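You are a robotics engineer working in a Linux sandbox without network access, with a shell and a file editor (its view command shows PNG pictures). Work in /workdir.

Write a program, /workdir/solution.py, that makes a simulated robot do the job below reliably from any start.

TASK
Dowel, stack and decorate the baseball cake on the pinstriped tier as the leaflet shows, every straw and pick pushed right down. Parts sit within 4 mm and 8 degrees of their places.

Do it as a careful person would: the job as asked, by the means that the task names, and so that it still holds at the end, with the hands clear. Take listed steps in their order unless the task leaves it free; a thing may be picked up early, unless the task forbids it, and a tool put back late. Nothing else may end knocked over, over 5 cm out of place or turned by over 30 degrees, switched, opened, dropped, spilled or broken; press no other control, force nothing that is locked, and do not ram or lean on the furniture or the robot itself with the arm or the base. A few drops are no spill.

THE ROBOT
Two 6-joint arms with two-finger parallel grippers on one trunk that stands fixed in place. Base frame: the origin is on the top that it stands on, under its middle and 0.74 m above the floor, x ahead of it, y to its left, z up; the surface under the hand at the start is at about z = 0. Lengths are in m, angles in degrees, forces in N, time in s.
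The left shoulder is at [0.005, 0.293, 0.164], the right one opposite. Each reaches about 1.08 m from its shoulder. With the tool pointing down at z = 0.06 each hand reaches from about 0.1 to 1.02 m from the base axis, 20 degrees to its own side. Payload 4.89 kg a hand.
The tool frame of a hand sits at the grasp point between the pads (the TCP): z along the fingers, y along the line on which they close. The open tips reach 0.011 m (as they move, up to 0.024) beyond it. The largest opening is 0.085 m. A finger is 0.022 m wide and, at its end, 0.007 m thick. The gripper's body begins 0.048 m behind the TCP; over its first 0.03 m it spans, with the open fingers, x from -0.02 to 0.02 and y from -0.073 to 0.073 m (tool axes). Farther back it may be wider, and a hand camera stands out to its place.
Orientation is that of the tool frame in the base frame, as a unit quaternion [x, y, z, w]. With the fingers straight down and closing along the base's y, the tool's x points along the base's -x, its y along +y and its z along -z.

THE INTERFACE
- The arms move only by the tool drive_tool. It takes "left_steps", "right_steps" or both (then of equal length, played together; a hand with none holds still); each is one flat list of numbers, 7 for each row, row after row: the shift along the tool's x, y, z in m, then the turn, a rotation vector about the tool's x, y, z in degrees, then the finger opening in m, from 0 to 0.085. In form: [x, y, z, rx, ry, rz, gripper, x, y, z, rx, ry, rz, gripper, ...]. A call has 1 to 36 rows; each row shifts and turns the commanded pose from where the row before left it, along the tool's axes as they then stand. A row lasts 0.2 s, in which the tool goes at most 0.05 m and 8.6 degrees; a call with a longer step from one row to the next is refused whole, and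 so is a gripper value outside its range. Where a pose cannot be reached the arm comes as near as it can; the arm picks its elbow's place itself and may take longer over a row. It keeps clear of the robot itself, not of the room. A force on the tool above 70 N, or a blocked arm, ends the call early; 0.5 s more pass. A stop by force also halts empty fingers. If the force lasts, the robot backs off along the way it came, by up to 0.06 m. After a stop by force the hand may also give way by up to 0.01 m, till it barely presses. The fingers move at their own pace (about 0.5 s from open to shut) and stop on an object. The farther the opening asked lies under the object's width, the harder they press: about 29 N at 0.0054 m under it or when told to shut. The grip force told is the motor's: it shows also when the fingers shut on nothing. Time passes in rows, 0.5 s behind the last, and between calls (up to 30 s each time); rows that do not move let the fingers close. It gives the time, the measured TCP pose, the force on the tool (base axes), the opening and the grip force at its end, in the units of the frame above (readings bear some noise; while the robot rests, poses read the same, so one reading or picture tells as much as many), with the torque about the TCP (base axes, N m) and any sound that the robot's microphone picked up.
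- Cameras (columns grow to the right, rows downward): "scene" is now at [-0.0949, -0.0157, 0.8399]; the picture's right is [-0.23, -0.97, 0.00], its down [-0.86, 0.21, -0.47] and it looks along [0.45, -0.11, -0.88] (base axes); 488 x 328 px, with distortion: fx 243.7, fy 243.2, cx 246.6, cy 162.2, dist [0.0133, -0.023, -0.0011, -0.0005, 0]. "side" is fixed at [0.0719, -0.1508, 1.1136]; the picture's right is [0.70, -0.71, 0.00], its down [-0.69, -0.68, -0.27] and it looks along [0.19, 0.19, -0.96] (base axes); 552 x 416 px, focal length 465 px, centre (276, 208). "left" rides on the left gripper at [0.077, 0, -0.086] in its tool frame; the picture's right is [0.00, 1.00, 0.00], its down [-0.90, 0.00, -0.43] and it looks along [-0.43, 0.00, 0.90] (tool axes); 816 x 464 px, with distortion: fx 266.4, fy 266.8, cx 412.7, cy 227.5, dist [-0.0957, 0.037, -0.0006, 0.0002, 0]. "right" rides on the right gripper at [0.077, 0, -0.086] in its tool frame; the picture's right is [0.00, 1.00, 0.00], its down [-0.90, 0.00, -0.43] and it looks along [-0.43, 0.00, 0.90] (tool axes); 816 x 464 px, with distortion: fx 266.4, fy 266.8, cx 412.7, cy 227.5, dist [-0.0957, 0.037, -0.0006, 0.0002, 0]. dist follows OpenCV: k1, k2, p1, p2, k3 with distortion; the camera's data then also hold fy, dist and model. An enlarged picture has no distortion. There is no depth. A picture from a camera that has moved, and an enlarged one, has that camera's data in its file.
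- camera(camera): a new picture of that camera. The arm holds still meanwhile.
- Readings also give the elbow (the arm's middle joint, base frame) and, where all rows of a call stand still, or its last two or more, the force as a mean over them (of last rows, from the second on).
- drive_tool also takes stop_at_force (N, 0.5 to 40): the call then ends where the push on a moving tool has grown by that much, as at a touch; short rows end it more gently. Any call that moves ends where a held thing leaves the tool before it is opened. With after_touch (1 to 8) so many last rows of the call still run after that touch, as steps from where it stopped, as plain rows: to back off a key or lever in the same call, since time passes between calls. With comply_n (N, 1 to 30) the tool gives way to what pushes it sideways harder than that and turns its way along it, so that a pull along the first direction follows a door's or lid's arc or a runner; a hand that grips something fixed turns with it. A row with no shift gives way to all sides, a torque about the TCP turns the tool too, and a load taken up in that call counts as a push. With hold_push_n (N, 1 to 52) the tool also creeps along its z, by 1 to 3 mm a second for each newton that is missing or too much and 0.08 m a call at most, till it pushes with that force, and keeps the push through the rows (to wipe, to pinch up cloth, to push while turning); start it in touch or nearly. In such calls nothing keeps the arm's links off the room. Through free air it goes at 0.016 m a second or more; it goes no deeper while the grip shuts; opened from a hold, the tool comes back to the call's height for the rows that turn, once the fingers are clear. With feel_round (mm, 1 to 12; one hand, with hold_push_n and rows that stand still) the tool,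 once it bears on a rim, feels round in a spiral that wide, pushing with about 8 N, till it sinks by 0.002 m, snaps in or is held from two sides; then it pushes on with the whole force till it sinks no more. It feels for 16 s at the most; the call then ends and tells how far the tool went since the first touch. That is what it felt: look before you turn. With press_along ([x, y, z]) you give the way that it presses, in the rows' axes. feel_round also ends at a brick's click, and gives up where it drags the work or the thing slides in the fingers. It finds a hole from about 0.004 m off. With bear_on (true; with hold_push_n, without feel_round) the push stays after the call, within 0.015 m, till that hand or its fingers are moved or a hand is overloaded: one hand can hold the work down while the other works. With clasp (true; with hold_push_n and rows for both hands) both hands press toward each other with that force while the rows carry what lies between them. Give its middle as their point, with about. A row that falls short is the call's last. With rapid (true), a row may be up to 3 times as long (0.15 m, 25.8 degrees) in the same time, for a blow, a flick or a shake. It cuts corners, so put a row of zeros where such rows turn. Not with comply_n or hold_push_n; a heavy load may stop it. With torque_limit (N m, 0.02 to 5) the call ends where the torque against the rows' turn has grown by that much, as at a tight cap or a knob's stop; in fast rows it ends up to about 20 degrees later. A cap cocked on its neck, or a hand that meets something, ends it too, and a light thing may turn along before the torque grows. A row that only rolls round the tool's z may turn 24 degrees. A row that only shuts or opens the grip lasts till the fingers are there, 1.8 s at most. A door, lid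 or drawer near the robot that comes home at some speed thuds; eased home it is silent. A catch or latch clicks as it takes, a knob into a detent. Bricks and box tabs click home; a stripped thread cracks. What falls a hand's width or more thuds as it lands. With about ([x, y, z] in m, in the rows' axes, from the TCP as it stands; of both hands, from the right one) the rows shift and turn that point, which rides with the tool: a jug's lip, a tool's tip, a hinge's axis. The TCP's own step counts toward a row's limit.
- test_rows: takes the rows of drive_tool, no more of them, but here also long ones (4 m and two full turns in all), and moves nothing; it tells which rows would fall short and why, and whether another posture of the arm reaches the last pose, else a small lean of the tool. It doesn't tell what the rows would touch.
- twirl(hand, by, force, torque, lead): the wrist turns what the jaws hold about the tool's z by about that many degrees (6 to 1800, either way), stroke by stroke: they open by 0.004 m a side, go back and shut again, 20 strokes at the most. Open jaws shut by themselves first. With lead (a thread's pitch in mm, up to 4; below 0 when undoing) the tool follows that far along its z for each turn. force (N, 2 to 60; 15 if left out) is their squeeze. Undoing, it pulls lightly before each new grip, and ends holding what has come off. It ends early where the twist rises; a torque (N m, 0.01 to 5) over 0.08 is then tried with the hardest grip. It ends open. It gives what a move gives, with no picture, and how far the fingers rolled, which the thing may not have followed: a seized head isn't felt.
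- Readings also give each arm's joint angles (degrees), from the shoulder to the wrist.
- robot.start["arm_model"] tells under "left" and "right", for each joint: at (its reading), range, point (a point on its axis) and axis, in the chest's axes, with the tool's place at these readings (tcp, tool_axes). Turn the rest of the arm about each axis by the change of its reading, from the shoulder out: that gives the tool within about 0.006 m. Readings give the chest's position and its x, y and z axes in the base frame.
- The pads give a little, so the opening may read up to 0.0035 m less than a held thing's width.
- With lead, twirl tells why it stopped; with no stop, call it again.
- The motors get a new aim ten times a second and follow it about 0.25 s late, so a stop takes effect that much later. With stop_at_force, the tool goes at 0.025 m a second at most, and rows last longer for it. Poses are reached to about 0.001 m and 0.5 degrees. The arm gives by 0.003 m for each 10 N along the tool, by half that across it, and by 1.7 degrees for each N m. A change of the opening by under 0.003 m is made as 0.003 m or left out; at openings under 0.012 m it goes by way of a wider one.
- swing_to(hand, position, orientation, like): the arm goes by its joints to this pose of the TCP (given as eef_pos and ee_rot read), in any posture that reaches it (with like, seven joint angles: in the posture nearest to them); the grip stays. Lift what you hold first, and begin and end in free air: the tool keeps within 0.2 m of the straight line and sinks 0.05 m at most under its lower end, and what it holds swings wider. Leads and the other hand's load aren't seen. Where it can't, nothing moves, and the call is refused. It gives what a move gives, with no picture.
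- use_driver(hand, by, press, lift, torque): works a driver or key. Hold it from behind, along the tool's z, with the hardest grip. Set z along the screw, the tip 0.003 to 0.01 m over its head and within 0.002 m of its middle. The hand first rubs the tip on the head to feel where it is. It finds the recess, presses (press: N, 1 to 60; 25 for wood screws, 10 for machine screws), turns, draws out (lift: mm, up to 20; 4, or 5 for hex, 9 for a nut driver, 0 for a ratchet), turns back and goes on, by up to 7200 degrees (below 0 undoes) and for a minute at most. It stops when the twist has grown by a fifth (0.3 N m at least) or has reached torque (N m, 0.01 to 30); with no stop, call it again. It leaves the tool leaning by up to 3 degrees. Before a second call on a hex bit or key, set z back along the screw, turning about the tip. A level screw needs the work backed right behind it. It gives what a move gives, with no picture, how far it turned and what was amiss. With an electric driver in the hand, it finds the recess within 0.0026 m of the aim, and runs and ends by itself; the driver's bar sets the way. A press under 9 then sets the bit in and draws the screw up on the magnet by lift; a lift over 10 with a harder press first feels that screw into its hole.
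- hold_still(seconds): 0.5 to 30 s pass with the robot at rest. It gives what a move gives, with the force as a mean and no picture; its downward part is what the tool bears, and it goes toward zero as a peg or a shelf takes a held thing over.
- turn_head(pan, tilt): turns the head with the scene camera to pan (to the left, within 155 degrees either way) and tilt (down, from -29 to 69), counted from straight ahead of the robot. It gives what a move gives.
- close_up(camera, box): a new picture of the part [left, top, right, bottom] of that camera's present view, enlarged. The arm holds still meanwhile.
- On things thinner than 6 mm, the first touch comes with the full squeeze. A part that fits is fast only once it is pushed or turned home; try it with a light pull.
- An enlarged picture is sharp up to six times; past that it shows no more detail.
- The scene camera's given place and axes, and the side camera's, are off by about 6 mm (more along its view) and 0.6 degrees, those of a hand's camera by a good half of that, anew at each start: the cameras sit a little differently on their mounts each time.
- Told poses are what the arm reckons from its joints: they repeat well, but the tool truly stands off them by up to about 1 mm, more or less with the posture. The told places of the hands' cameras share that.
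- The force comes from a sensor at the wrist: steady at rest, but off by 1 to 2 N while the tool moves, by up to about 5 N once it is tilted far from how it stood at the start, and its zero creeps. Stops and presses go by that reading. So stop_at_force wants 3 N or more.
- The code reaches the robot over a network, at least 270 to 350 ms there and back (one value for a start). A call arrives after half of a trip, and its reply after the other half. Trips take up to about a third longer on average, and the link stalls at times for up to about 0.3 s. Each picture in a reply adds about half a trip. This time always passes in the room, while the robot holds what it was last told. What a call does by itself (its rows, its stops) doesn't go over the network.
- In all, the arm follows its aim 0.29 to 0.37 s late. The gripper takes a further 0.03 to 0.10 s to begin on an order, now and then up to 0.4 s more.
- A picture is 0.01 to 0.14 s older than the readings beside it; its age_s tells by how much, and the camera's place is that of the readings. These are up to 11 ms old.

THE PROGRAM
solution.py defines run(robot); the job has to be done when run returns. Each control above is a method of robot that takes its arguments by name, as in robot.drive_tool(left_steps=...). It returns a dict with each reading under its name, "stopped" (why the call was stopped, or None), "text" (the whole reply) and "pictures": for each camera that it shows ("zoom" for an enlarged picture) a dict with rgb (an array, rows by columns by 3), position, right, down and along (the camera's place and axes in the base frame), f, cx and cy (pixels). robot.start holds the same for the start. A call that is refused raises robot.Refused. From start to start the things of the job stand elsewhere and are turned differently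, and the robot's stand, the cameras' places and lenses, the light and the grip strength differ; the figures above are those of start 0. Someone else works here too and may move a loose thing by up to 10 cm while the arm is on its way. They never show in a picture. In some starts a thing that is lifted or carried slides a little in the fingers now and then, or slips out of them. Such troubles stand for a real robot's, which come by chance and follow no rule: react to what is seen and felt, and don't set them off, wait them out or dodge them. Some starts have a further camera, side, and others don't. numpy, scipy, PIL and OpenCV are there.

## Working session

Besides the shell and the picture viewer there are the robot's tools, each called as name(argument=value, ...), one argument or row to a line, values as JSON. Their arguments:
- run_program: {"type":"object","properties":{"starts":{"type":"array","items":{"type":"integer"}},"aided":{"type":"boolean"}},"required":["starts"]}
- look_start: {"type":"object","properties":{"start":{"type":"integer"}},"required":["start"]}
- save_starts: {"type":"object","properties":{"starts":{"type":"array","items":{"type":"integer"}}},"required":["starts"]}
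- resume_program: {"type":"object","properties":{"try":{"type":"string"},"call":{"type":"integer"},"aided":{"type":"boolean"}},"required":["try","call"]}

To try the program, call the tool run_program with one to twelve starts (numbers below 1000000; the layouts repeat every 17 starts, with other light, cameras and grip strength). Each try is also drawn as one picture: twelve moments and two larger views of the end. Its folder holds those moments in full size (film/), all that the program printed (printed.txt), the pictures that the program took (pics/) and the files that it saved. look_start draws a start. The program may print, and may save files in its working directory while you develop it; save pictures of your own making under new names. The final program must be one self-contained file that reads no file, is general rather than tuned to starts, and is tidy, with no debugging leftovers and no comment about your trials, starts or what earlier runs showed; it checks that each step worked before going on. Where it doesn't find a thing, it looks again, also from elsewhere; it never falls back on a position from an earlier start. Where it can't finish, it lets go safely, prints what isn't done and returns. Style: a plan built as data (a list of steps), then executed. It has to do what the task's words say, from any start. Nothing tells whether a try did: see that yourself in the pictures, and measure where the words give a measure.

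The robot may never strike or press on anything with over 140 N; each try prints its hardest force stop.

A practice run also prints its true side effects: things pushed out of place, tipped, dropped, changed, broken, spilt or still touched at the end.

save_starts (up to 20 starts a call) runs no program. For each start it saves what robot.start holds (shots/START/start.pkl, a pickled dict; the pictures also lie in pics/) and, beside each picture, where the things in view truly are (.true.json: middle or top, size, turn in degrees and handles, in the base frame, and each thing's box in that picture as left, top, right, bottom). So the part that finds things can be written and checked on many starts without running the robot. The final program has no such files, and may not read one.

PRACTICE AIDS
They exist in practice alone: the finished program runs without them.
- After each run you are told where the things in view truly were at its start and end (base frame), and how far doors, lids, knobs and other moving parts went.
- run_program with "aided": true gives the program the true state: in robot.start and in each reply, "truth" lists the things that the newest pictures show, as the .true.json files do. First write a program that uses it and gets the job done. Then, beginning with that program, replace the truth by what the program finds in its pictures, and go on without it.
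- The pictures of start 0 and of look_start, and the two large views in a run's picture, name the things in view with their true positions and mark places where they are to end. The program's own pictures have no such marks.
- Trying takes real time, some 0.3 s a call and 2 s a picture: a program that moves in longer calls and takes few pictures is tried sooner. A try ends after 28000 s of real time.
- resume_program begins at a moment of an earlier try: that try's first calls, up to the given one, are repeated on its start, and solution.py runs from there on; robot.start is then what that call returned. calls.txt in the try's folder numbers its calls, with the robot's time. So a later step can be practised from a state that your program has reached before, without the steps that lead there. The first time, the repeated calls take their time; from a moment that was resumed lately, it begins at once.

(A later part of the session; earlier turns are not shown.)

```bash
cd /workdir; cat src/p5_find.py
```

```text
# ---------------------------------------------------------------- finding things

SURE = {'base': 0.7, 'grass': 0.5, 'ball': 0.65, 'rack': 0.45}
HINT = {'base': 0.7, 'grass': 0.3, 'ball': 0.8, 'rack': 0.5}
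YAW_SEARCH = {'base': (360, 2), 'grass': (120, 4), 'ball': (180, 6), 'rack': (180, 2)}
BORDER = ([(x, y) for x in np.linspace(-0.9, 0.9, 10) for y in (1, -1)]
          + [(x, y) for x in (1, -1) for y in np.linspace(-0.8, 0.8, 6)])


def ramp(value, low, high):
    return np.clip((value - low) / (high - low), 0, 1)


def on_ball(arc, side, outward=0.0):
    """A point by one of the ball's two seams, `arc` degrees from the top toward the front."""
    latitude = np.radians(24 + arc ** 2 / 550) + outward / BALL_RADIUS
    arc = np.radians(arc)
    return BALL_MIDDLE * UP + (BALL_RADIUS + 0.0005) * np.array(
        [np.cos(latitude) * np.sin(arc), side * np.sin(latitude), np.cos(latitude) * np.cos(arc)])


def dark_spots(view, point, size):
    """How much darker each pixel is than the surroundings of a spot of this size."""
    pixels = size / view.pixel_size(point)
    shrink = min(1.0, 15 / pixels)
    light = view.tones[..., LIGHT]
    small = cv2.resize(light, None, fx=shrink, fy=shrink, interpolation=cv2.INTER_AREA)
    kernel = cv2.getStructuringElement(cv2.MORPH_ELLIPSE, (int(pixels * shrink) | 1,) * 2)
    around = cv2.resize(cv2.morphologyEx(small, cv2.MORPH_CLOSE, kernel), light.shape[::-1])
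    return ramp(around - light, 0.08, 0.45)


def redness(view, point, blur):
    """How much redder each pixel is than the ball's icing around it."""
    green, pixel = view.tones[..., GREEN], view.pixel_size(point)
    around = cv2.blur(np.clip(green, -0.02, 0.05), (int(0.02 / pixel),) * 2)
    return ramp(around - cv2.GaussianBlur(green, (0, 0), max(blur / pixel - 0.7, 0.3)), 0.005, 0.00006 / blur + 0.01)


def probes(view, kind, middle, stacked):
    """What a thing looks like: (image, heights, points in its frame, weight).

    The least of the image's values at those heights counts, as a mean over the points."""
    light, warm, green = np.moveaxis(view.tones, -1, 0)
    if kind == 'rack':
        wood = ramp(np.hypot(warm, green), 0.15, 0.33) * (warm > -0.2) * (green < 0.45)
        inside, outside = ([(x * (RACK_SIZE[0] / 2 + gap), y * (RACK_SIZE[1] / 2 + gap)) for x, y in BORDER]
                           for gap in (-0.004, 0.005))
        spine = [(x, 0) for x in np.linspace(-0.08, 0.08, 9)]
        return [(wood, (0, RACK_TOP), inside, 0.7), (wood, (RACK_TOP,), spine, 0.3),
                (wood, (0, RACK_TOP), outside, -0.8)]
    top = TOPS[kind]
    dark = dark_spots(view, middle + top * UP, 0.024)
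    if kind == 'grass':
        plain = 1 - ramp(green, 0.25, 0.45) * (1 - dark)
        holes = GRASS_HOLES + ([] if stacked or middle[2] > 0 else [np.zeros(3)])
        return [(np.maximum(dark, plain), (top,), holes, 1),
                (plain, (top,), ring(0.05, range(0, 360, 30)), -1),
                (plain, (top,), ring(0.03, (0, 120, 240)) + ring(0.016, range(0, 360, 60)), -1)]
    plain = 1 - ramp(np.hypot(warm - 0.12, green), 0.4, 0.25) * ramp(light, -0.7, -0.4) * (1 - dark)
    if kind == 'base':
        between = ring(0.086, (16, -16, 48, -48, 80, -80, 105, -105, 150, -150, 180))
        found = [(dark, (top,), CANDLE_HOLES + PENNANT_HOLES, 1 if stacked else 0.6),
                 (plain, (top,), between, -1)]
        return found if stacked else found + [(dark, (top,), STRAW_HOLES + [np.zeros(3)], 0.4),
                                              (plain, (top,), ring(0.062, range(0, 360, 30)), -0.5)]
    red = redness(view, middle + top * UP, 0.002)
    found = [(dark, (top,), [np.zeros(3)], 0.3), (plain, (top,), ring(0.01, range(0, 360, 45)), -0.5)]
    for arc in (5, 16, 27, 38):
        for outward, weight in ((0, 0.175), (0.01, -0.08), (-0.01, -0.08)):
            points = [on_ball(way * arc, side, outward) for way in (1, -1) for side in (1, -1)]
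            found.append((red if weight > 0 else np.maximum(red, plain), (points[0][2],), points, weight))
    return found


def search(view, kind, middle, reach, stacked=False, count=1):
    """The best matches for a thing within `reach` of a place, as (score, thing)."""
    step = 0.002
    pad = int(0.115 / step)
    size = (np.broadcast_to(reach, 2) / step).astype(int)
    xs, ys = (step * np.arange(-n - pad, n + pad + 1) for n in size)
    grid = middle + np.stack([*np.meshgrid(xs, ys, indexing='ij'), np.zeros((len(xs), len(ys)))], -1)
    layers = []
    for image, heights, points, weight in probes(view, kind, middle, stacked):
        level = np.min([view.sample(np.float32(image), grid + z * UP) * view.holds(grid + z * UP)
                        for z in heights], axis=0)
        layers.append((cv2.GaussianBlur(level, (0, 0), 0.6) * np.float32(weight / len(points)),
                       np.array(points)[:, :2]))
    rows, columns = 2 * size + 1
    best, best_yaw = np.full((rows, columns), -np.inf, np.float32), np.zeros((rows, columns))
    for yaw in range(0, *YAW_SEARCH[kind]):
        total = np.zeros((rows, columns), np.float32)
        for level, points in layers:
            for i, j in np.rint(points @ turn('z', yaw)[:2, :2].T / step).astype(int) + pad:
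                total += level[i:i + rows, j:j + columns]
        best_yaw[total > best] = yaw
        best = np.maximum(best, total)
    found = []
    for _ in range(count):
        i, j = np.unravel_index(best.argmax(), best.shape)
        found.append((float(best[i, j]), Thing(kind, grid[i + pad, j + pad], best_yaw[i, j])))
        best[max(i - 35, 0):i + 35, max(j - 35, 0):j + 35] = -np.inf
    return found


def search_ball(view, middle, reach, count):
    """The best matches for the ball from afar: a pale disc that is warmer than all around it."""
    xs, ys = (np.arange(-span, span + 0.002, 0.004) for span in np.broadcast_to(reach, 2))
    feet = middle + np.stack(np.meshgrid(xs, ys, [0.0]), -1).reshape(-1, 3)
    middles = (feet + BALL_MIDDLE * UP)[:, None]
    rays = unit(middles - view.origin)
    across, angles = unit(np.cross(rays, view.tool[:, 0])), np.radians(np.arange(0, 360, 15))[:, None]
    spokes = BALL_RADIUS * (np.cos(angles) * across + np.sin(angles) * np.cross(rays, across))
    _, warm, green = np.moveaxis(view.tones, -1, 0)
    pale = np.float32(ramp(np.hypot(warm - 0.2, green), 0.4, 0.25))
    inner, outer = (view.sample(np.float32(warm), middles + share * spokes) for share in (0.85, 1.15))
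    inside = np.mean([view.sample(pale, middles + share * spokes) for share in (0.3, 0.55, 0.8)], axis=0)
    scores = (ramp(inner - outer, 0.02, 0.1) * inside * view.holds(middles + 1.15 * spokes)).mean(1)
    found = []
    for _ in range(count):
        best = scores.argmax()
        near = np.linalg.norm(feet - feet[best], axis=1) < 0.07
        found.append((float(scores[best]), Thing('ball', feet[near & (scores > scores[best] - 0.02)].mean(0))))
        scores[near] = 0
    return found


def hints(view, kind, middle, reach, count, stacked=False):
    """Likely places of a thing in a wide picture, as (score, thing)."""
    found = (search_ball(view, middle, reach, count) if kind == 'ball'
             else search(view, kind, middle, reach, stacked, count))
    return [(score, thing) for score, thing in found if score > HINT[kind]]


# ---------------------------------------------------------------- measuring by edges

@dataclass
class Outline:
    """Points on edges of a thing, the edges' directions there, and their weights."""
    points: np.ndarray
    tangents: np.ndarray
    weights: np.ndarray


def joined(*outlines):
    return Outline(*map(np.concatenate, zip(*map(astuple, outlines))))


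def arc(centre, radius, angles=range(0, 360, 12), weight=1.0):
    spokes = np.array(ring(1.0, angles))
    return Outline(centre + radius * spokes, np.cross(UP, spokes), np.full(len(spokes), weight / len(spokes)))


def edge(start, end, count=20, weight=1.0):
    return Outline(np.linspace(start, end, count + 2)[1:-1], np.tile(unit(end - start), (count, 1)),
                   np.full(count, weight / count))


class Edges:
    """Scores outlines against a picture."""

    def __init__(self, view, point, blur):
        self.view = view
        self.slopes = view.slopes(max(blur / view.pixel_size(point), 0.6))

    def score(self, outline, shifts=np.zeros((1, 1, 3)), pale=False):
        """How well the outline lies on edges (0 to 1) after each set of shifts of its points.

        With `pale`, an edge counts against it unless the brighter side is on the outline's left."""
        view, points = self.view, outline.points + shifts
        along = unit(view.project(outline.points + 1e-4 * outline.tangents) - view.project(outline.points))
        right, down = (view.sample(slope, points) for slope in self.slopes)
        leftward = right * along[:, 1:] - down * along[:, :1]
        across = np.linalg.norm(leftward, axis=-1)
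        lengthwise = np.linalg.norm(right * along[:, :1] + down * along[:, 1:], axis=-1)
        strength = np.sqrt(np.minimum(across, 0.5)) * 2 * np.maximum(across - lengthwise, 0) / (across + 0.01)
        if pale:
            strength *= np.clip(leftward[..., LIGHT] / 0.03, -1, 1)
        return (strength * view.holds(points)) @ outline.weights / outline.weights.sum()

    def slide(self, outline, reach, step, axes=np.eye(3)[:2]):
        """The shift along the axes that fits the outline best, and its score."""
        centre = np.zeros(3)
        for reach, step in ((reach, step), (step, step / 4)):
            ticks = np.arange(-reach, reach + step / 2, step)
            shifts = centre + np.array(list(itertools.product(ticks, repeat=len(axes)))) @ axes
            scores = self.score(outline, shifts[:, None])
            centre = shifts[scores.argmax()]
        return centre, float(scores.max())


def hole_outline(centre, radius):
    return joined(arc(centre, radius + CHAMFER), arc(centre - CHAMFER * UP, radius))


def holes_of(kind):
    """A tier's holes as (place in its frame, radius)."""
    if kind == 'base':
        return ([(hole, WIDE_HOLE) for hole in STRAW_HOLES]
                + [(hole, NARROW_HOLE) for hole in CANDLE_HOLES + PENNANT_HOLES])
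    return [(hole, WIDE_HOLE) for hole in GRASS_HOLES] if kind == 'grass' else [(np.zeros(3), NARROW_HOLE)]


def sight_holes(view, tier, holes, reach=0.004):
    """Those of the tier's holes that the picture shows, as (place in its frame, place seen)."""
    top = TOPS[tier.kind]
    edges, seen = Edges(view, tier.point((0, 0, top)), 0.0003), []
    for local, radius in holes:
        expected = tier.point(local, top)
        if view.holds(expected, 10):
            shift, score = edges.slide(hole_outline(expected, radius), reach, 0.0004)
            if score > 0.3:
                seen.append((local, expected + shift))
    return seen


def fit_tier(view, tier, reach=0.004, filled=()):
    """The tier as its free holes in the picture place it, or None; a single hole keeps the yaw."""
    holes = [hole for hole in holes_of(tier.kind) if not any(apart(hole[0], place) < 0.01 for place in filled)]
    if not holes:
        return tier
    seen = sight_holes(view, tier, holes, reach)
    while len(seen) >= min(len(holes), 3):
        local, found = (np.array(points) @ [1, 1j, 0] for points in zip(*seen))
        twist = np.vdot(local - local.mean(), found - found.mean()) or np.exp(1j * np.radians(tier.yaw))
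        centres = found - local * twist / abs(twist)
        errors = abs(centres - centres.mean())
        if errors.max() < 0.001:
            foot = np.array([centres.mean().real, centres.mean().imag, tier.foot[2]])
            return replace(tier, foot=foot, yaw=float(np.angle(twist, deg=True)))
        del seen[errors.argmax()]
    return None


def fit_squeezed_grass(view, grass):
    """The grass tier as its holes place it while it is squeezed and may have sunk, or None."""
    for sunk in (0, 0.006, -0.006, 0.012, 0.018, 0.024):
        guess = replace(grass, foot=grass.foot - sunk * UP)
        seen = sight_holes(view, guess, holes_of('grass'), 0.007)
        if len(seen) == 3:
            local, found = (np.array(points)[:, :2] for points in zip(*seen))
            left, scales, right = np.linalg.svd((found - found.mean(0)).T @ np.linalg.pinv(local.T))
            if abs(scales[0] - 1) < 0.05 and scales[1] > 0.89 * scales[0]:
                top = view.origin + (at_height(found.mean(0), guess.top[2]) - view.origin) / scales[0]
                yaw = grass.yaw + wrap(heading((left @ right)[:, 0]) - grass.yaw)
                return replace(grass, foot=top - GRASS_TOP * UP, yaw=yaw)
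    return None


def fit_ball_yaw(view, ball):
    """The ball's yaw, from its stitches: they are chevrons that all point to its back."""
    red = np.float32(redness(view, ball.point((0, 0, BALL_TOP)), 0.0005))
    stitches = np.array([on_ball(-5.0 + 10.55 * index + 1.35 * abs(arm), side, arm * 0.001)
                         for index in range(-3, 5) for side in (1, -1) for arm in (-2.2, -1.2, 1.2, 2.2)])
    yaws = ball.yaw + np.r_[np.arange(-8, 8, 0.5), np.arange(172, 188, 0.5)]
    scores = np.array([view.sample(red, ball.foot + stitches @ turn('z', yaw).T).mean() for yaw in yaws])
    return yaws[scores.argmax()]


def rack_outline(view, rack):
    corners = [rack.point((x * RACK_SIZE[0] / 2, y * RACK_SIZE[1] / 2, 0))
               for x, y in ((1, 1), (-1, 1), (-1, -1), (1, -1), (1, 1))]
    sides = list(zip(corners, corners[1:]))
    return joined(*(edge(a + RACK_TOP * UP, b + RACK_TOP * UP) for a, b in sides),
                  *(edge(a, b) for a, b in sides if np.cross(b - a, view.origin - a)[2] < 0))


def fit_rack(view, rack):
    """The rack as the edges of its top place it."""
    edges, fits = Edges(view, rack.foot, 0.0008), []
    for yaw in rack.yaw + np.arange(-4, 4.1, 0.5):
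        shift, score = edges.slide(rack_outline(view, replace(rack, yaw=yaw)), 0.006, 0.001)
        fits.append((score, yaw, tuple(rack.foot + shift)))
    _, yaw, foot = max(fits)
    return replace(rack, foot=np.array(foot), yaw=yaw)


def colour_of(kind, tones):
    """How well the tones fit the colour of a kind of stick."""
    _, warm, green = np.moveaxis(tones, -1, 0)
    if kind == 'long straw':
        return ramp(warm, 0.25, -0.3)
    if kind in ('short straw', 'red pennant'):
        return ramp(green, -0.08, -0.3) * ramp(warm, *((1.0, 0.7) if kind == 'short straw' else (0.4, 0.7)))
    if kind == 'rod':
        return ramp(abs(warm - 0.45), 0.3, 0.15) * ramp(green, 0.04, 0.07)
    if kind == 'candle':
        return ramp(warm, 0.6, 0.9) * ramp(abs(green - 0.07), 0.2, 0.12)
    return ramp(warm, 0.5, 0.8) * ramp(green, 0.13, 0.28)


def likeness(views, stick):
    """How well the pictures show the stick's colour where the stick would be."""
    points = np.array([stick.point(local) for local in STICKS[stick.kind].coloured])
    points = points + np.array([np.zeros(3)] + ring(0.0025, range(0, 360, 60)))[:, None]
    values = []
    for view in views:
        shown = view.holds(points).all(0)
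        if shown.mean() >= 0.5:
            values.append(colour_of(stick.kind, view.sample(view.tones, points[:, shown])).mean(1).max())
    return np.mean(values) if values else 0.0


def read_rack(views, rack, kinds):
    """Deals the kinds out to the rack's slots by their colours; gives the fit and the sticks."""
    def best(kind, slot):
        yaws = rack.yaw + np.arange(0, STICKS[kind].flat or 1, 90)
        options = [Thing(kind, rack.point(slot, STICKS[kind].racked), yaw, rack) for yaw in yaws]
        return max(((likeness(views, stick), stick) for stick in options), key=lambda pair: pair[0])

    table = {kind: [best(kind, slot) for slot in SLOTS] for kind in set(kinds)}
    scores = np.array([[score for score, _ in table[kind]] for kind in kinds])
    rows, slots = linear_sum_assignment(-scores)
    return scores[rows, slots].mean(), [table[kinds[row]][slot][1] for row, slot in zip(rows, slots)]


def fit_mount(views, base):
    """How a hand's camera sits on its mount, from pictures of the base tier's holes."""
    sightings = []
    for view in views:
        score, tier = search(view, 'base', base.foot, 0.03)[0]
        seen = sight_holes(view, tier, holes_of('base')) if score > SURE['base'] else []
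        if len(seen) >= 5:
            sightings.append((view, np.array([local for local, _ in seen]),
                              view.project([place for _, place in seen])))
    if len(sightings) < 2:
        return None

    def errors(guess):
        tier, out = Thing('base', at_height(guess[6:8], 0), np.degrees(guess[8])), []
        for view, holes, pixels in sightings:
            view.remount(guess[:6])
            places = tier.foot + holes @ turn('z', tier.yaw).T
            out.append((view.on_level(pixels, BASE_TOP) - places)[:, :2].ravel() / 0.0003)
        return np.concatenate(out + [guess[:3] / 0.004, guess[3:6] / 0.006])

    fit = least_squares(errors, np.r_[np.zeros(6), base.foot[:2], np.radians(base.yaw)], x_scale=0.001)
    return fit.x[:6] if np.std(fit.fun[:-6]) < 1.5 else None


def shaft(view, top, radius, low, high, weight):
    """Both sides of an upright cylinder, between two heights counted from `top`."""
    side = radius * unit(np.cross(UP, top - view.origin))
    return joined(*(edge(top + low * UP + way * side, top + high * UP + way * side, 12, weight / 2)
                    for way in (1, -1)))


def head_outline(view, stick):
    """The edges around a stick's upper end."""
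    top = stick.point((0, 0, STICKS[stick.kind].length))
    far = heading(top - view.origin) + np.arange(-80, 81, 10)
    if 'straw' in stick.kind:
        return joined(arc(top, 0.006), arc(top, 0.0052, weight=0.6), shaft(view, top, 0.006, -0.022, 0, 1))
    if stick.kind == 'rod':
        return joined(arc(top, 0.0037), shaft(view, top, 0.006, -0.05, -0.006, 1.5))
    if stick.kind == 'candle':
        return joined(arc(top, 0.0045, weight=0.7), arc(top - 0.004 * UP, 0.0064, far),
                      shaft(view, top, 0.0064, -0.026, -0.004, 1))
    if stick.kind != 'star':
        flag = [edge(stick.point((0.004, y, 0.134)), stick.point((0.03, y, 0.127)), 8, 0.2)
                for y in (0.0013, -0.0013)]
        return joined(arc(top, 0.003, weight=1.5), shaft(view, top, 0.003, -0.03, 0, 1), *flag)
    rim = [(radius * np.sin(angle), 0.06 + radius * np.cos(angle))
           for radius, angle in zip((0.022, 0.0095) * 3, np.radians(np.arange(-72, 73, 36)))]
    faces = [[stick.point((x, y, z)) for x, z in rim] for y in (0.004, -0.004)]
    return joined(*(edge(a, b, 6, 2) for a, b in list(zip(*faces))[::2]),
                  *(edge(a, b, 6) for face in faces for a, b in zip(face, face[1:])))


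def fit_stick(view, stick, reach=0.005):
    """The stick, upright under its top as a close picture shows that, and how sure this is."""
    stick = replace(stick, foot=stick.point((STICKS[stick.kind].lean, 0, 0)))
    outline = head_outline(view, stick)
    shift, score = Edges(view, outline.points[0], 0.0003).slide(outline, reach, 0.0004)
    return replace(stick, foot=stick.foot + shift), score


def fit_tip(view, tip, radius, middle):
    """Where a held stick's lower end is seen against a dark hole, or None; its height is taken as known.

    The end lies near the plane between the pads, of which `middle` is a point."""
    edges, side = Edges(view, tip, 0.00025), view.tool[:, 1]
    away = unit(at_height(tip - view.origin, 0))
    start = tip - (tip - middle) @ side * side
    end = arc(start, radius, heading(-away) + np.arange(-65, 66, 5))
    sides = shaft(view, start, radius, 0.001, 0.001 + 3.5 * radius, 1)
    shifts = np.array([along * away + across * side for along in np.arange(-0.006, 0.0061, 0.0002)
                       for across in np.arange(-0.0034, 0.0035, 0.0002)])[:, None]
    clearness = edges.score(end, shifts, pale=True)
    best = np.argmax(clearness + 0.3 * edges.score(end, shifts) + 0.7 * edges.score(sides, shifts))
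    note('tip', round(clearness[best], 2), ((start + shifts[best, 0] - tip) @ np.array([away, side]).T * 1000).round(1), round(shifts[best, 0] @ side * 1000, 1))  # dev
    return start + shifts[best, 0] if clearness[best] > 0.5 else None


def fit_hole(view, hole, tip, stem):
    """Where a hole is that a held stick partly hides; None if it is unclear."""
    outline = hole_outline(hole, stem + 0.0003)
    rays = view.origin - outline.points
    heights = tip[2] - hole[2] + np.linspace(0, 0.05, 50)[:, None, None]
    sight_lines = outline.points + rays / rays[:, 2:] * heights
    hidden = (np.linalg.norm((sight_lines - tip)[..., :2], axis=-1) < stem + 0.0005).any(0)
    outline.weights = outline.weights * np.where(hidden, 0.05, 1)
    shift, score = Edges(view, hole, 0.0003).slide(outline, 0.005, 0.0004)
    note('hole', round(score, 2), (shift[:2] * 1000).round(1), round(hidden.mean(), 2))  # dev
    return hole + shift if score > 0.4 else None


def straw_pride(view, straw):
    """How far a straw stands out of its hole, by how far its colour reaches; None if it is not there."""
    ray = straw.top - view.origin
    away, spans = unit(at_height(ray, 0)), np.arange(0.002, 0.024, 0.0002)
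    points = straw.top + np.outer(spans, away)[:, None] + np.outer((-0.001, 0, 0.001), np.cross(UP, away))
    coloured = colour_of(straw.kind, view.sample(view.tones, points)).mean(1) > 0.5
    if coloured.sum() < 3:
        return None
    return (spans[coloured][-1] - STICKS[straw.kind].stem) * -ray[2] / (ray @ away)


def first_line(views, outline, axis, reach):
    """How far a straight outline goes along an axis till it lies on an edge, or None."""
    ticks = np.arange(0, reach, 0.002)
    shifts = np.outer(ticks, axis)[:, None]
    scores = np.max([Edges(view, outline.points.mean(0) + axis * reach / 2, 0.0015).score(outline, shifts)
                     * view.clear_of_fingers(outline.points + shifts).mean(1) for view in views], axis=0)
    peaks = find_peaks(scores, height=max(0.12, 0.55 * scores.max()))[0]
    note('line', axis, [(round(ticks[i], 3), round(scores[i], 2)) for i in peaks])  # dev
    return ticks[peaks[0]] if len(peaks) else None


def first_faint_line(view, start, end, axis, reach):
    """The same for a faint edge, which has to show in each third of its length; 0 if there is none."""
    ticks, thirds = np.arange(0, reach, 0.002), np.linspace(start, end, 4)
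    edges = Edges(view, start, 0.0015)
    scores = [edges.score(edge(a, b), np.outer(ticks, axis)[:, None]) for a, b in zip(thirds, thirds[1:])]
    peaks = find_peaks(maximum_filter1d(scores, 3).min(0), height=0.045)[0]
    return ticks[peaks[0]] if len(peaks) else 0.0
```

View /workdir/runs/053_start58/film.png

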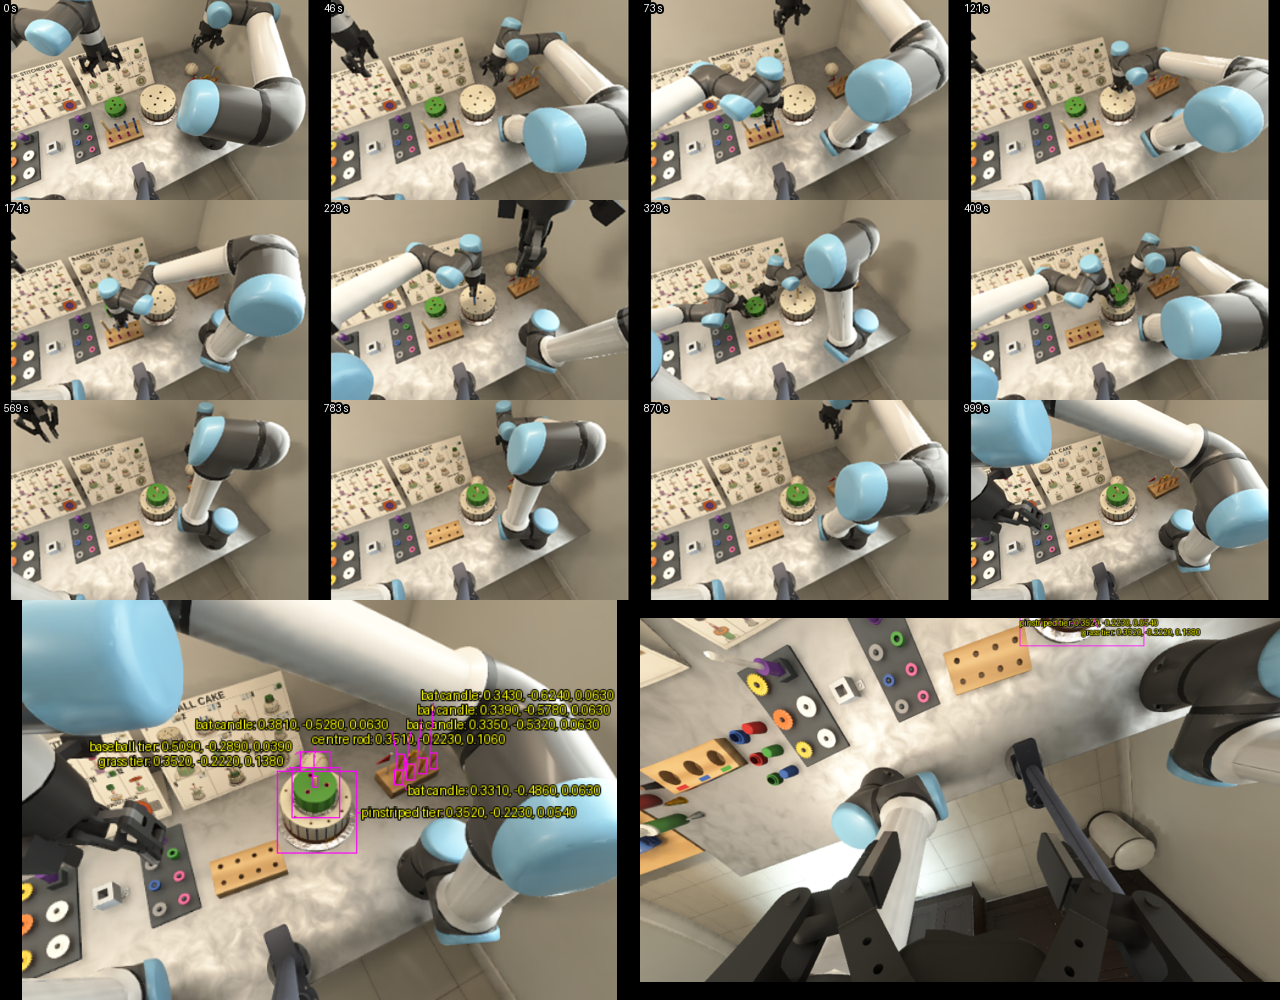

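View /workdir/runs/053_start67/film.png

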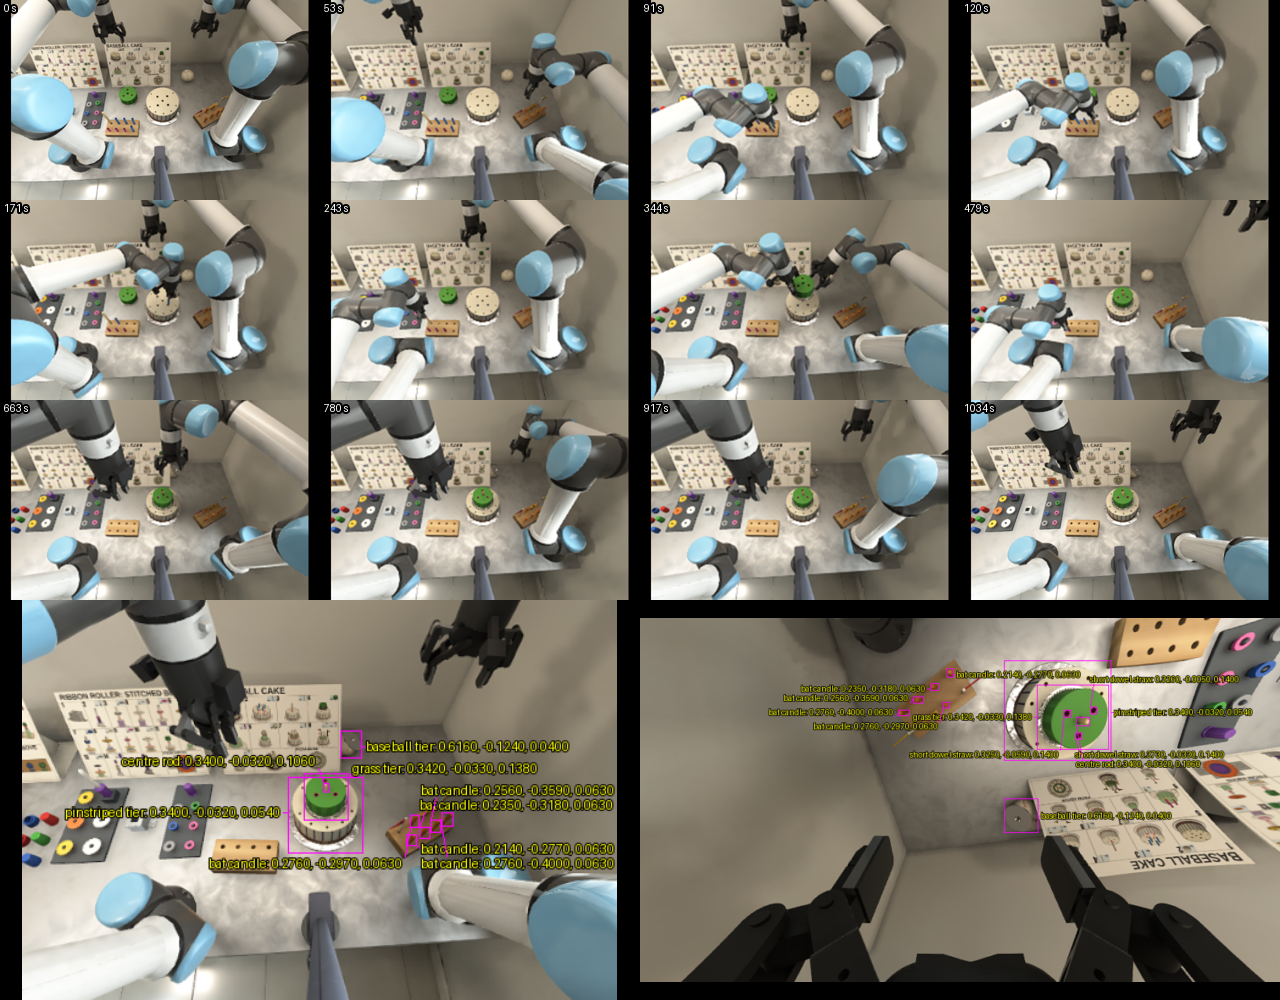

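```bash
cd /workdir; grep -n -A10 "== ball" runs/053_start67/log.txt | head -14; awk '$2>=590 && $2<=606' runs/053_start58/calls.txt | cut -c1-300 | head -20; head -3 runs/053_start58/calls.txt | cut -c1-300; grep -l "slipped" runs/0[3-5]*/log.txt | xargs grep -H "slipped"; grep -h "pinch \[" runs/0[45]*/log.txt | wc -l
```

```text
145: 513 == ball
146- 520 measure ball 0.97 [0. 0.]
147- 525 stance right 0.2 0
148- 536 rod 0.69 [-0.3 -2.2  0. ]
149- 540 ball [ 0.3 -0.3  0. ]
150- 545 ball [0.1 0.1 0. ]
151- 562 pinch [ -0.7  -0.3 -27. ] 0.08 15.6
152- 572 TROUBLE the ball has slipped out
153: 572 == ball
154- 579 measure base 0.99 [0. 0.]
155- 583 measure ball 0.02 [-24.  22.]
156- 610 measure ball 0.03 [-24.  22.]
157- 635 TROUBLE the ball cannot be found again
158: 635 == ball
232 590.7 s drive_tool
233 592.9 s drive_tool
234 596.4 s drive_tool
235 601.4 s drive_tool
236 604.2 s drive_tool
237 605.9 s drive_tool
1 2.1 s drive_tool
2 2.4 s camera
3 3.0 s camera
runs/030_start0/log.txt: 518 TROUBLE the ball has slipped out
runs/030_start0/log.txt: 560 TROUBLE the ball has slipped out
runs/030_start0/log.txt: 602 TROUBLE the ball has slipped out
runs/030_start0/log.txt: 645 TROUBLE the ball has slipped out
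runs/030_start0/log.txt: 688 TROUBLE the ball has slipped out
runs/038_start36/log.txt: 339 TROUBLE the grass tier has slipped out
runs/038_start40/log.txt: 906 TROUBLE the yellow pennant has slipped out
runs/038_start42/log.txt: 341 TROUBLE the grass tier has slipped out
runs/041_start36/log.txt: 602 TROUBLE the ball has slipped out
runs/041_start52/log.txt: 882 TROUBLE the red pennant has slipped out
runs/041_start52/log.txt: 910 TROUBLE the red pennant has slipped out
runs/041_start53/log.txt: 327 TROUBLE the grass tier has slipped out
runs/053_start58/log.txt: 604 TROUBLE the ball has slipped out
runs/053_start67/log.txt: 572 TROUBLE the ball has slipped out
29
```

```bash
cd /workdir; cat src/p8_grass.py
```

```text
# ---------------------------------------------------------------- the grass tier

CLASP_OPENING, CLASP_HEIGHT, CLASP_PUSH = 0.07, 0.031, 8.0
CARRY_HEIGHT = 0.218
ROD_DITHER = [np.zeros(3)] + ring(0.0035, range(0, 360, 60)) + ring(0.0065, range(30, 390, 40))


@dataclass
class Leeway:
    """What the hands may do to get at the grass tier."""
    leans: tuple
    stand_off: float    # of the fingers from the tier, on their way down and up
    skew: float         # how far from opposite the hands may stand
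    beyond: float       # how far they may feel their way down past the bench that is known to be free


EASY_LEANS, STEEP_LEANS = (22, 26, 30, 38, 46, -12, -22), (14, 8, -4)
LEEWAYS = [Leeway(EASY_LEANS, 0.012, 0, 0.0), Leeway(EASY_LEANS, 0.007, 18, 0.01),
           Leeway(EASY_LEANS + STEEP_LEANS, 0.006, 30, 0.02)]


@dataclass(frozen=True)
class Side:
    """How one hand's open fingers lie against the grass tier."""
    azimuth: float
    lean: float         # outward; above 0 with the camera on the inside, else on the outside

    def pose(self, foot, twist=0.0, stand_off=0.0):
        sine, cosine = np.sin(np.radians(abs(self.lean))), np.cos(np.radians(self.lean))
        reach, azimuth = finger_reach(CLASP_OPENING), self.azimuth + twist
        radius = np.sqrt(GRASS_RADIUS ** 2 - CLASP_OPENING ** 2 / 4) + reach * sine + 0.011 * cosine - 0.004
        height = CLASP_HEIGHT + reach * cosine - 0.011 * sine
        return (foot + (radius + stand_off) * toward(azimuth) + height * UP,
                fingers_down(azimuth + 180 * (self.lean > 0), self.lean))

    def postures(self, arm, stations):
        return arm.solve(*map(np.array, zip(*(self.pose(*station) for station in stations))))


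def clasp_stations(start, goal, twist, stand_off):
    """The tier's way as (foot, twist, stand-off of the hands)."""
    high = [at_height(foot, CARRY_HEIGHT) for foot in (start, goal)]
    return [(start, 0, stand_off), (start, 0, 0), (start + 0.09 * UP, 0, stand_off),
            *((high[0] + share * (high[1] - high[0]), share * twist, 0) for share in np.linspace(0, 1, 5)),
            (goal + 0.05 * UP, twist, stand_off), (goal, twist, 0), (goal, twist, stand_off)]


def crowding(gap):
    """The cost of tight gaps; inf if one is too tight."""
    cost = ((np.maximum(0.015 - gap, 0) / 0.005) ** 2).sum(-1)
    return np.where((gap < LEAST_GAP + 0.0005).any(-1), np.inf, cost)


def plan_clasp(rig, grass, goal, twist):
    """The best way to carry the tier between both hands, as (cost, sides, twist), or None."""
    leeway = LEEWAYS[rig.tightness]
    stations, options = clasp_stations(grass.foot, goal, twist, leeway.stand_off), []
    for hand, offset in zip(rig.hands, (0, 180)):
        sides = [Side(azimuth + offset, lean) for azimuth in range(0, 360, 6) for lean in leeway.leans]
        joints = np.array([side.postures(hand.arm, stations) for side in sides])
        fluent = np.flatnonzero(abs(np.diff(joints, axis=1)).max((1, 2)) < 60)
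        space = hand.space([grass], partner=False)
        space.room = replace(rig.room, neighbour=rig.room.neighbour + leeway.beyond)
        gap = space.gaps(joints[fluent].reshape(-1, 6), CLASP_OPENING).reshape(-1, len(stations), LOAD + 1).min(1)
        gap[:, HOUSING] = np.minimum(gap[:, HOUSING], space.shoulder_gap(hand.joints[0], joints[fluent, -1, 0]))
        cost = crowding(gap) + np.maximum(25 - joints[fluent, :, 2].min(1), 0) / 5
        options.append([(c + 3 * (sides[i].lean < 0) + abs(abs(sides[i].lean) - 36) / 20, sides[i], joints[i])
                        for c, i in zip(cost, fluent) if np.isfinite(c)])
    pairs = [(a[0] + b[0] + skew / 4, a, b) for a, b in itertools.product(*options)
             if (skew := abs(wrap(b[1].azimuth - a[1].azimuth - 180))) <= leeway.skew
             and max(a[1].lean, b[1].lean) > 10]
    best = None
    for cost, a, b in sorted(pairs, key=lambda pair: pair[0]):
        if best and best[0] <= cost:
            break
        bodies = [hand.arm.body(option[2], CLASP_OPENING)[:2] for hand, option in zip(rig.hands, (a, b))]
        gap = gap_between(*bodies[0], *bodies[1]).min()
        cost += (max(0.03 - gap, 0) / 0.01) ** 2
        if gap > 0.008 and (best is None or cost < best[0]):
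            best = (cost, (a[1], b[1]), twist)
    return best


def best_clasp(rig):
    """The cost, the hands' sides and the turn for stacking the grass tier."""
    grass, base = rig.the('grass'), rig.the('base')
    least = wrap(base.yaw - grass.yaw, 120)
    plans = [plan_clasp(rig, grass, base.top, twist)
             for twist in (least, least - 120 * np.sign(least)) if abs(twist) < 95]
    return min(filter(None, plans), key=lambda plan: plan[0] + abs(plan[2]) / 20, default=(np.inf, None, 0))


def rehearse_grass(rig):
    grass, base = rig.the('grass'), rig.the('base')
    cost = 0.0 if grass.placed else best_clasp(rig)[0]
    grass.foot, grass.yaw, grass.on = base.top, base.yaw, base
    return cost


class Clasp:
    """Both hands, with the grass tier between their open fingers."""

    def __init__(self, rig, sides):
        self.rig, self.sides, self.grass = rig, dict(zip(rig.hands, sides)), rig.the('grass')
        self.eye = min(rig.hands, key=lambda hand: abs(self.sides[hand].lean - 28))
        self.held_span, self.stand_off = None, LEEWAYS[rig.tightness].stand_off

    middle = property(lambda self: (self.rig.left.position + self.rig.right.position) / 2)
    span = property(lambda self: apart(self.rig.left.position, self.rig.right.position))
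    force = property(lambda self: self.rig.left.force + self.rig.right.force)

    @property
    def firm(self):
        left, right = self.rig.hands
        return (left.force - right.force) @ unit(left.position - right.position) / 2 > 0.75 * CLASP_PUSH

    def poses(self, rise, stand_off):
        return {hand: side.pose(self.grass.foot + rise * UP, 0, stand_off) for hand, side in self.sides.items()}

    def move(self, poses, step, **options):
        """Takes each hand straight to its pose."""
        for _ in range(4):
            way = max(np.linalg.norm(position - hand.position) for hand, (position, _) in poses.items())
            shares = np.r_[eased(np.array([0, way / step + 1e-6])), 1, 1]
            stopped = self.rig.drive({hand: hand.between(*pose, shares) for hand, pose in poses.items()},
                                     **options)
            self.eye.check(stopped)
            if not stopped:
                return

    def sight(self):
        """Notes where the tier stands, by a picture from between the fingers."""
        view = close_up(self.eye, self.grass.top, 0.07)
        keepv(view, 'clasp')  # dev
        seen = fit_tier(view, self.grass, 0.007)
        if seen is None:
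            raise Trouble('the grass tier is not where it was')
        note('grass', ((seen.foot - self.grass.foot) * 1000).round(1), round(seen.yaw - self.grass.yaw, 1))  # dev
        self.grass.foot = seen.foot

    def sight_held(self):
        """Notes how far the held tier has sunk and turned between the hands; tells whether it was seen."""
        view = close_up(self.eye, self.grass.top - 0.008 * UP, 0.06)
        keepv(view, 'held_grass')  # dev
        seen = fit_squeezed_grass(view, self.grass)
        if seen:
            note('held', ((seen.foot - self.grass.foot) * 1000).round(1), round(seen.yaw - self.grass.yaw, 1), seen.foot, round(seen.yaw, 1), brief(tr(self.rig, 'grass')))  # dev
            self.grass.foot, self.grass.yaw = at_height(self.grass.foot, seen.foot[2]), seen.yaw
        return seen is not None

    def reach(self):
        """Brings the hands above the tier."""
        above = {hand: hand.arm.solve(*pose)[0] for hand, pose in self.poses(0.09, self.stand_off).items()}
        first, second = sorted(above, key=lambda hand: -hand.arm.distance(self.grass.foot))
        for hand in above:
            hand.opening = CLASP_OPENING
        second.make_way(np.linspace(first.joints, above[first], 8))
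        first.travel(above[first])
        if second.way_to(above[second])[1] < -0.005:
            first.make_way(densely(second.way_to(above[second], partner=False)[0] or [above[second]] * 2)[::-3])
            second.travel(above[second])
            first.travel(above[first], shoo=False)
        else:
            second.travel(above[second], shoo=False)

    def close(self):
        """Lowers the hands beside the tier and presses them against it."""
        self.sight()
        self.move(self.poses(0, self.stand_off), 0.004, stop_at_force=5)
        self.sight()
        self.move(self.poses(0, 0.002), 0.002)
        if not self.press():
            raise Trouble('the hands find nothing between them')
        self.held_span = self.span

    def press(self):
        """Lets the hands press on the spot till they hold firmly; tells whether they do."""
        for _ in range(3):
            self.play(np.zeros(3), 0.0, np.zeros(12))
            if self.firm:
                return True
        return False

    def open(self):
        """Takes the hands apart and up."""
        self.held_span = None
        self.move({hand: (hand.position + self.stand_off * unit(at_height(hand.position - self.middle, 0)),
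                          hand.axes) for hand in self.sides}, 0.004)
        rise = max(self.grass.top[2] + 0.08 - self.middle[2], 0.02)
        self.move({hand: (hand.position + rise * UP, hand.axes) for hand in self.sides}, 0.02)

    def play(self, shift, twist, parts):
        """One call that shifts and turns the tier in these parts, with both hands pressing on it."""
        rig, grass, steps = self.rig, self.grass, {}
        for hand in rig.hands:
            axes, rows = hand.axes, []
            for part in parts:
                rows += [*(axes.T @ shift * part), *(axes.T @ UP * twist * part), CLASP_OPENING]
                axes = turn('z', twist * part) @ axes
            steps[f'{hand.name}_steps'] = np.round(rows, 6).tolist()
        about = rig.right.axes.T @ (grass.foot + CLASP_HEIGHT * UP - rig.right.position)
        before, axes = self.middle, self.eye.axes
        stopped = rig.call('drive_tool', **steps, about=about.tolist(), clasp=True,
                           hold_push_n=CLASP_PUSH)['stopped']
        turned = heading((self.eye.axes @ axes.T)[:, 0])
        grass.foot = self.middle + turn('z', turned) @ (grass.foot - before)
        grass.yaw += turned
        note('carry', (stopped or '')[:30], grass.foot, round(self.span * 1000, 1), rig.left.force, rig.right.force)  # dev
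        if self.held_span and self.span < self.held_span - 0.008:
            self.note_fall()
        self.eye.check(stopped)
        return stopped

    def note_fall(self):
        base = self.rig.the('base')
        self.held_span = None
        if apart(self.grass.foot, base.foot) < 0.012:
            self.grass.foot, self.grass.on = base.top, base
        else:
            self.grass.foot = at_height(self.grass.foot, 0.0)
        raise Trouble('the grass tier has slipped out')

    def carry(self, foot, yaw=None, step=0.007):
        """Takes the tier straight to this place and yaw, in short legs."""
        for _ in range(30):
            shift, twist = foot - self.grass.foot, 0.0 if yaw is None else yaw - self.grass.yaw
            rows = max(np.linalg.norm(shift) / step, np.hypot(*shift[:2]) / 0.0035, abs(twist) / 1.5, 1e-6)
            legs = np.ceil(rows / 14)
            parts = np.diff(eased(np.array([0, rows / legs])), prepend=0) / legs
            stopped = self.play(shift, twist, parts)
            if np.hypot(*shift[:2]) > 0.01 and not self.firm:
                self.press()
            if not stopped and legs == 1:
                break
        if np.linalg.norm(foot - self.grass.foot) > 0.006:
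            raise Trouble('the hands fall short with the grass tier')

    def lift(self, height, step=0.007):
        self.carry(at_height(self.grass.foot, height), step=step)

    def lower(self, height, step):
        """Goes down in steps, giving way sideways, till something takes the weight; tells whether it did."""
        free, aim = self.force, self.grass.foot.copy()
        while aim[2] > height + 1e-4:
            push = self.force - free
            if np.hypot(*push[:2]) > 2:
                aim += 0.0007 * unit(at_height(push, 0))
            aim[2] = max(aim[2] - step, height)
            self.carry(aim, step=0.004)
            if (self.force - free)[2] > 3.5:
                return True
        return False

    def bring_over(self, foot, yaw):
        """Takes the tier to a place high above this one, checking on the way that it is still held well."""
        for place, place_yaw in ((self.grass.foot, self.grass.yaw), (foot, yaw)):
            self.carry(at_height(place, CARRY_HEIGHT), place_yaw)
            if not self.sight_held():
                raise Trouble('the grass tier is not seen between the hands')
            if self.grass.foot[2] < CARRY_HEIGHT - 0.004:
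                self.lift(CARRY_HEIGHT)

    def thread(self, rod, yaw):
        """Lowers the tier over the rod."""
        for offset in ROD_DITHER:
            self.carry(rod.top + offset + 0.007 * UP, yaw, step=0.003)
            if not self.lower(rod.top[2] - 0.01, 0.0017):
                self.lower(BASE_TOP + 0.026, 0.008)
                if self.grass.foot[2] < BASE_TOP + 0.035:
                    return
            self.lift(rod.top[2] + 0.009, step=0.004)
            self.sight_held()
        raise Trouble('the grass tier does not find the rod')

    def land(self, height, yaw):
        """Sets the tier down, softly, from a little above."""
        if self.sight_held():
            self.carry(at_height(self.grass.foot, height + 0.006), yaw, step=0.004)
        self.lower(height - 0.004, 0.0013)
        self.grass.foot = at_height(self.grass.foot, height)

    def put_back(self, start):
        if apart(self.grass.foot, start.foot) > 0.01:
            self.lift(CARRY_HEIGHT + 0.01)
            self.carry(at_height(start.foot, CARRY_HEIGHT + 0.01), start.yaw)
        self.lift(min(self.grass.foot[2], start.foot[2] + 0.03))
        self.land(start.foot[2], start.yaw)


def sits_right(tier, base, period):
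    return (tier.placed and apart(tier.foot, base.foot) < 0.005
            and abs(wrap(tier.yaw - base.yaw, period)) < 5)


def move_grass(rig):
    """Carries the grass tier onto the base tier, or only turns it if it is there already."""
    grass, base, rod = rig.the('grass'), rig.the('base'), rig.the('rod')
    _, sides, twist = best_clasp(rig)
    if sides is None:
        rig.tightness = min(rig.tightness + 1, len(LEEWAYS) - 1)
        raise Trouble('the hands cannot both get at the grass tier')
    note(sides, twist)  # dev
    clasp, yaw = Clasp(rig, sides), grass.yaw + twist
    clasp.reach()
    start = replace(grass)
    try:
        clasp.close()
        clasp.lift(start.foot[2] + 0.012, step=0.003)
        if not grass.placed:
            clasp.bring_over(rod.foot, yaw)
            clasp.thread(rod, yaw)
        clasp.land(BASE_TOP, yaw)
        grass.on = base
    except Trouble:
        if clasp.held_span:
            clasp.put_back(start)
        raise
    finally:
        clasp.open()


def stack_grass(rig):
    grass, base = rig.the('grass'), rig.the('base')
    examine(rig.hands, grass)
    if not sits_right(grass, base, 120):
        move_grass(rig)
        examine(rig.hands, grass)
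    note('stacked', (grass.foot - base.foot)[:2] * 1000, wrap(grass.yaw - base.yaw, 120), brief(tr(rig, 'grass', 'pinstr')))  # dev
    if not sits_right(grass, base, 120):
        raise Trouble('the grass tier does not sit right')
```

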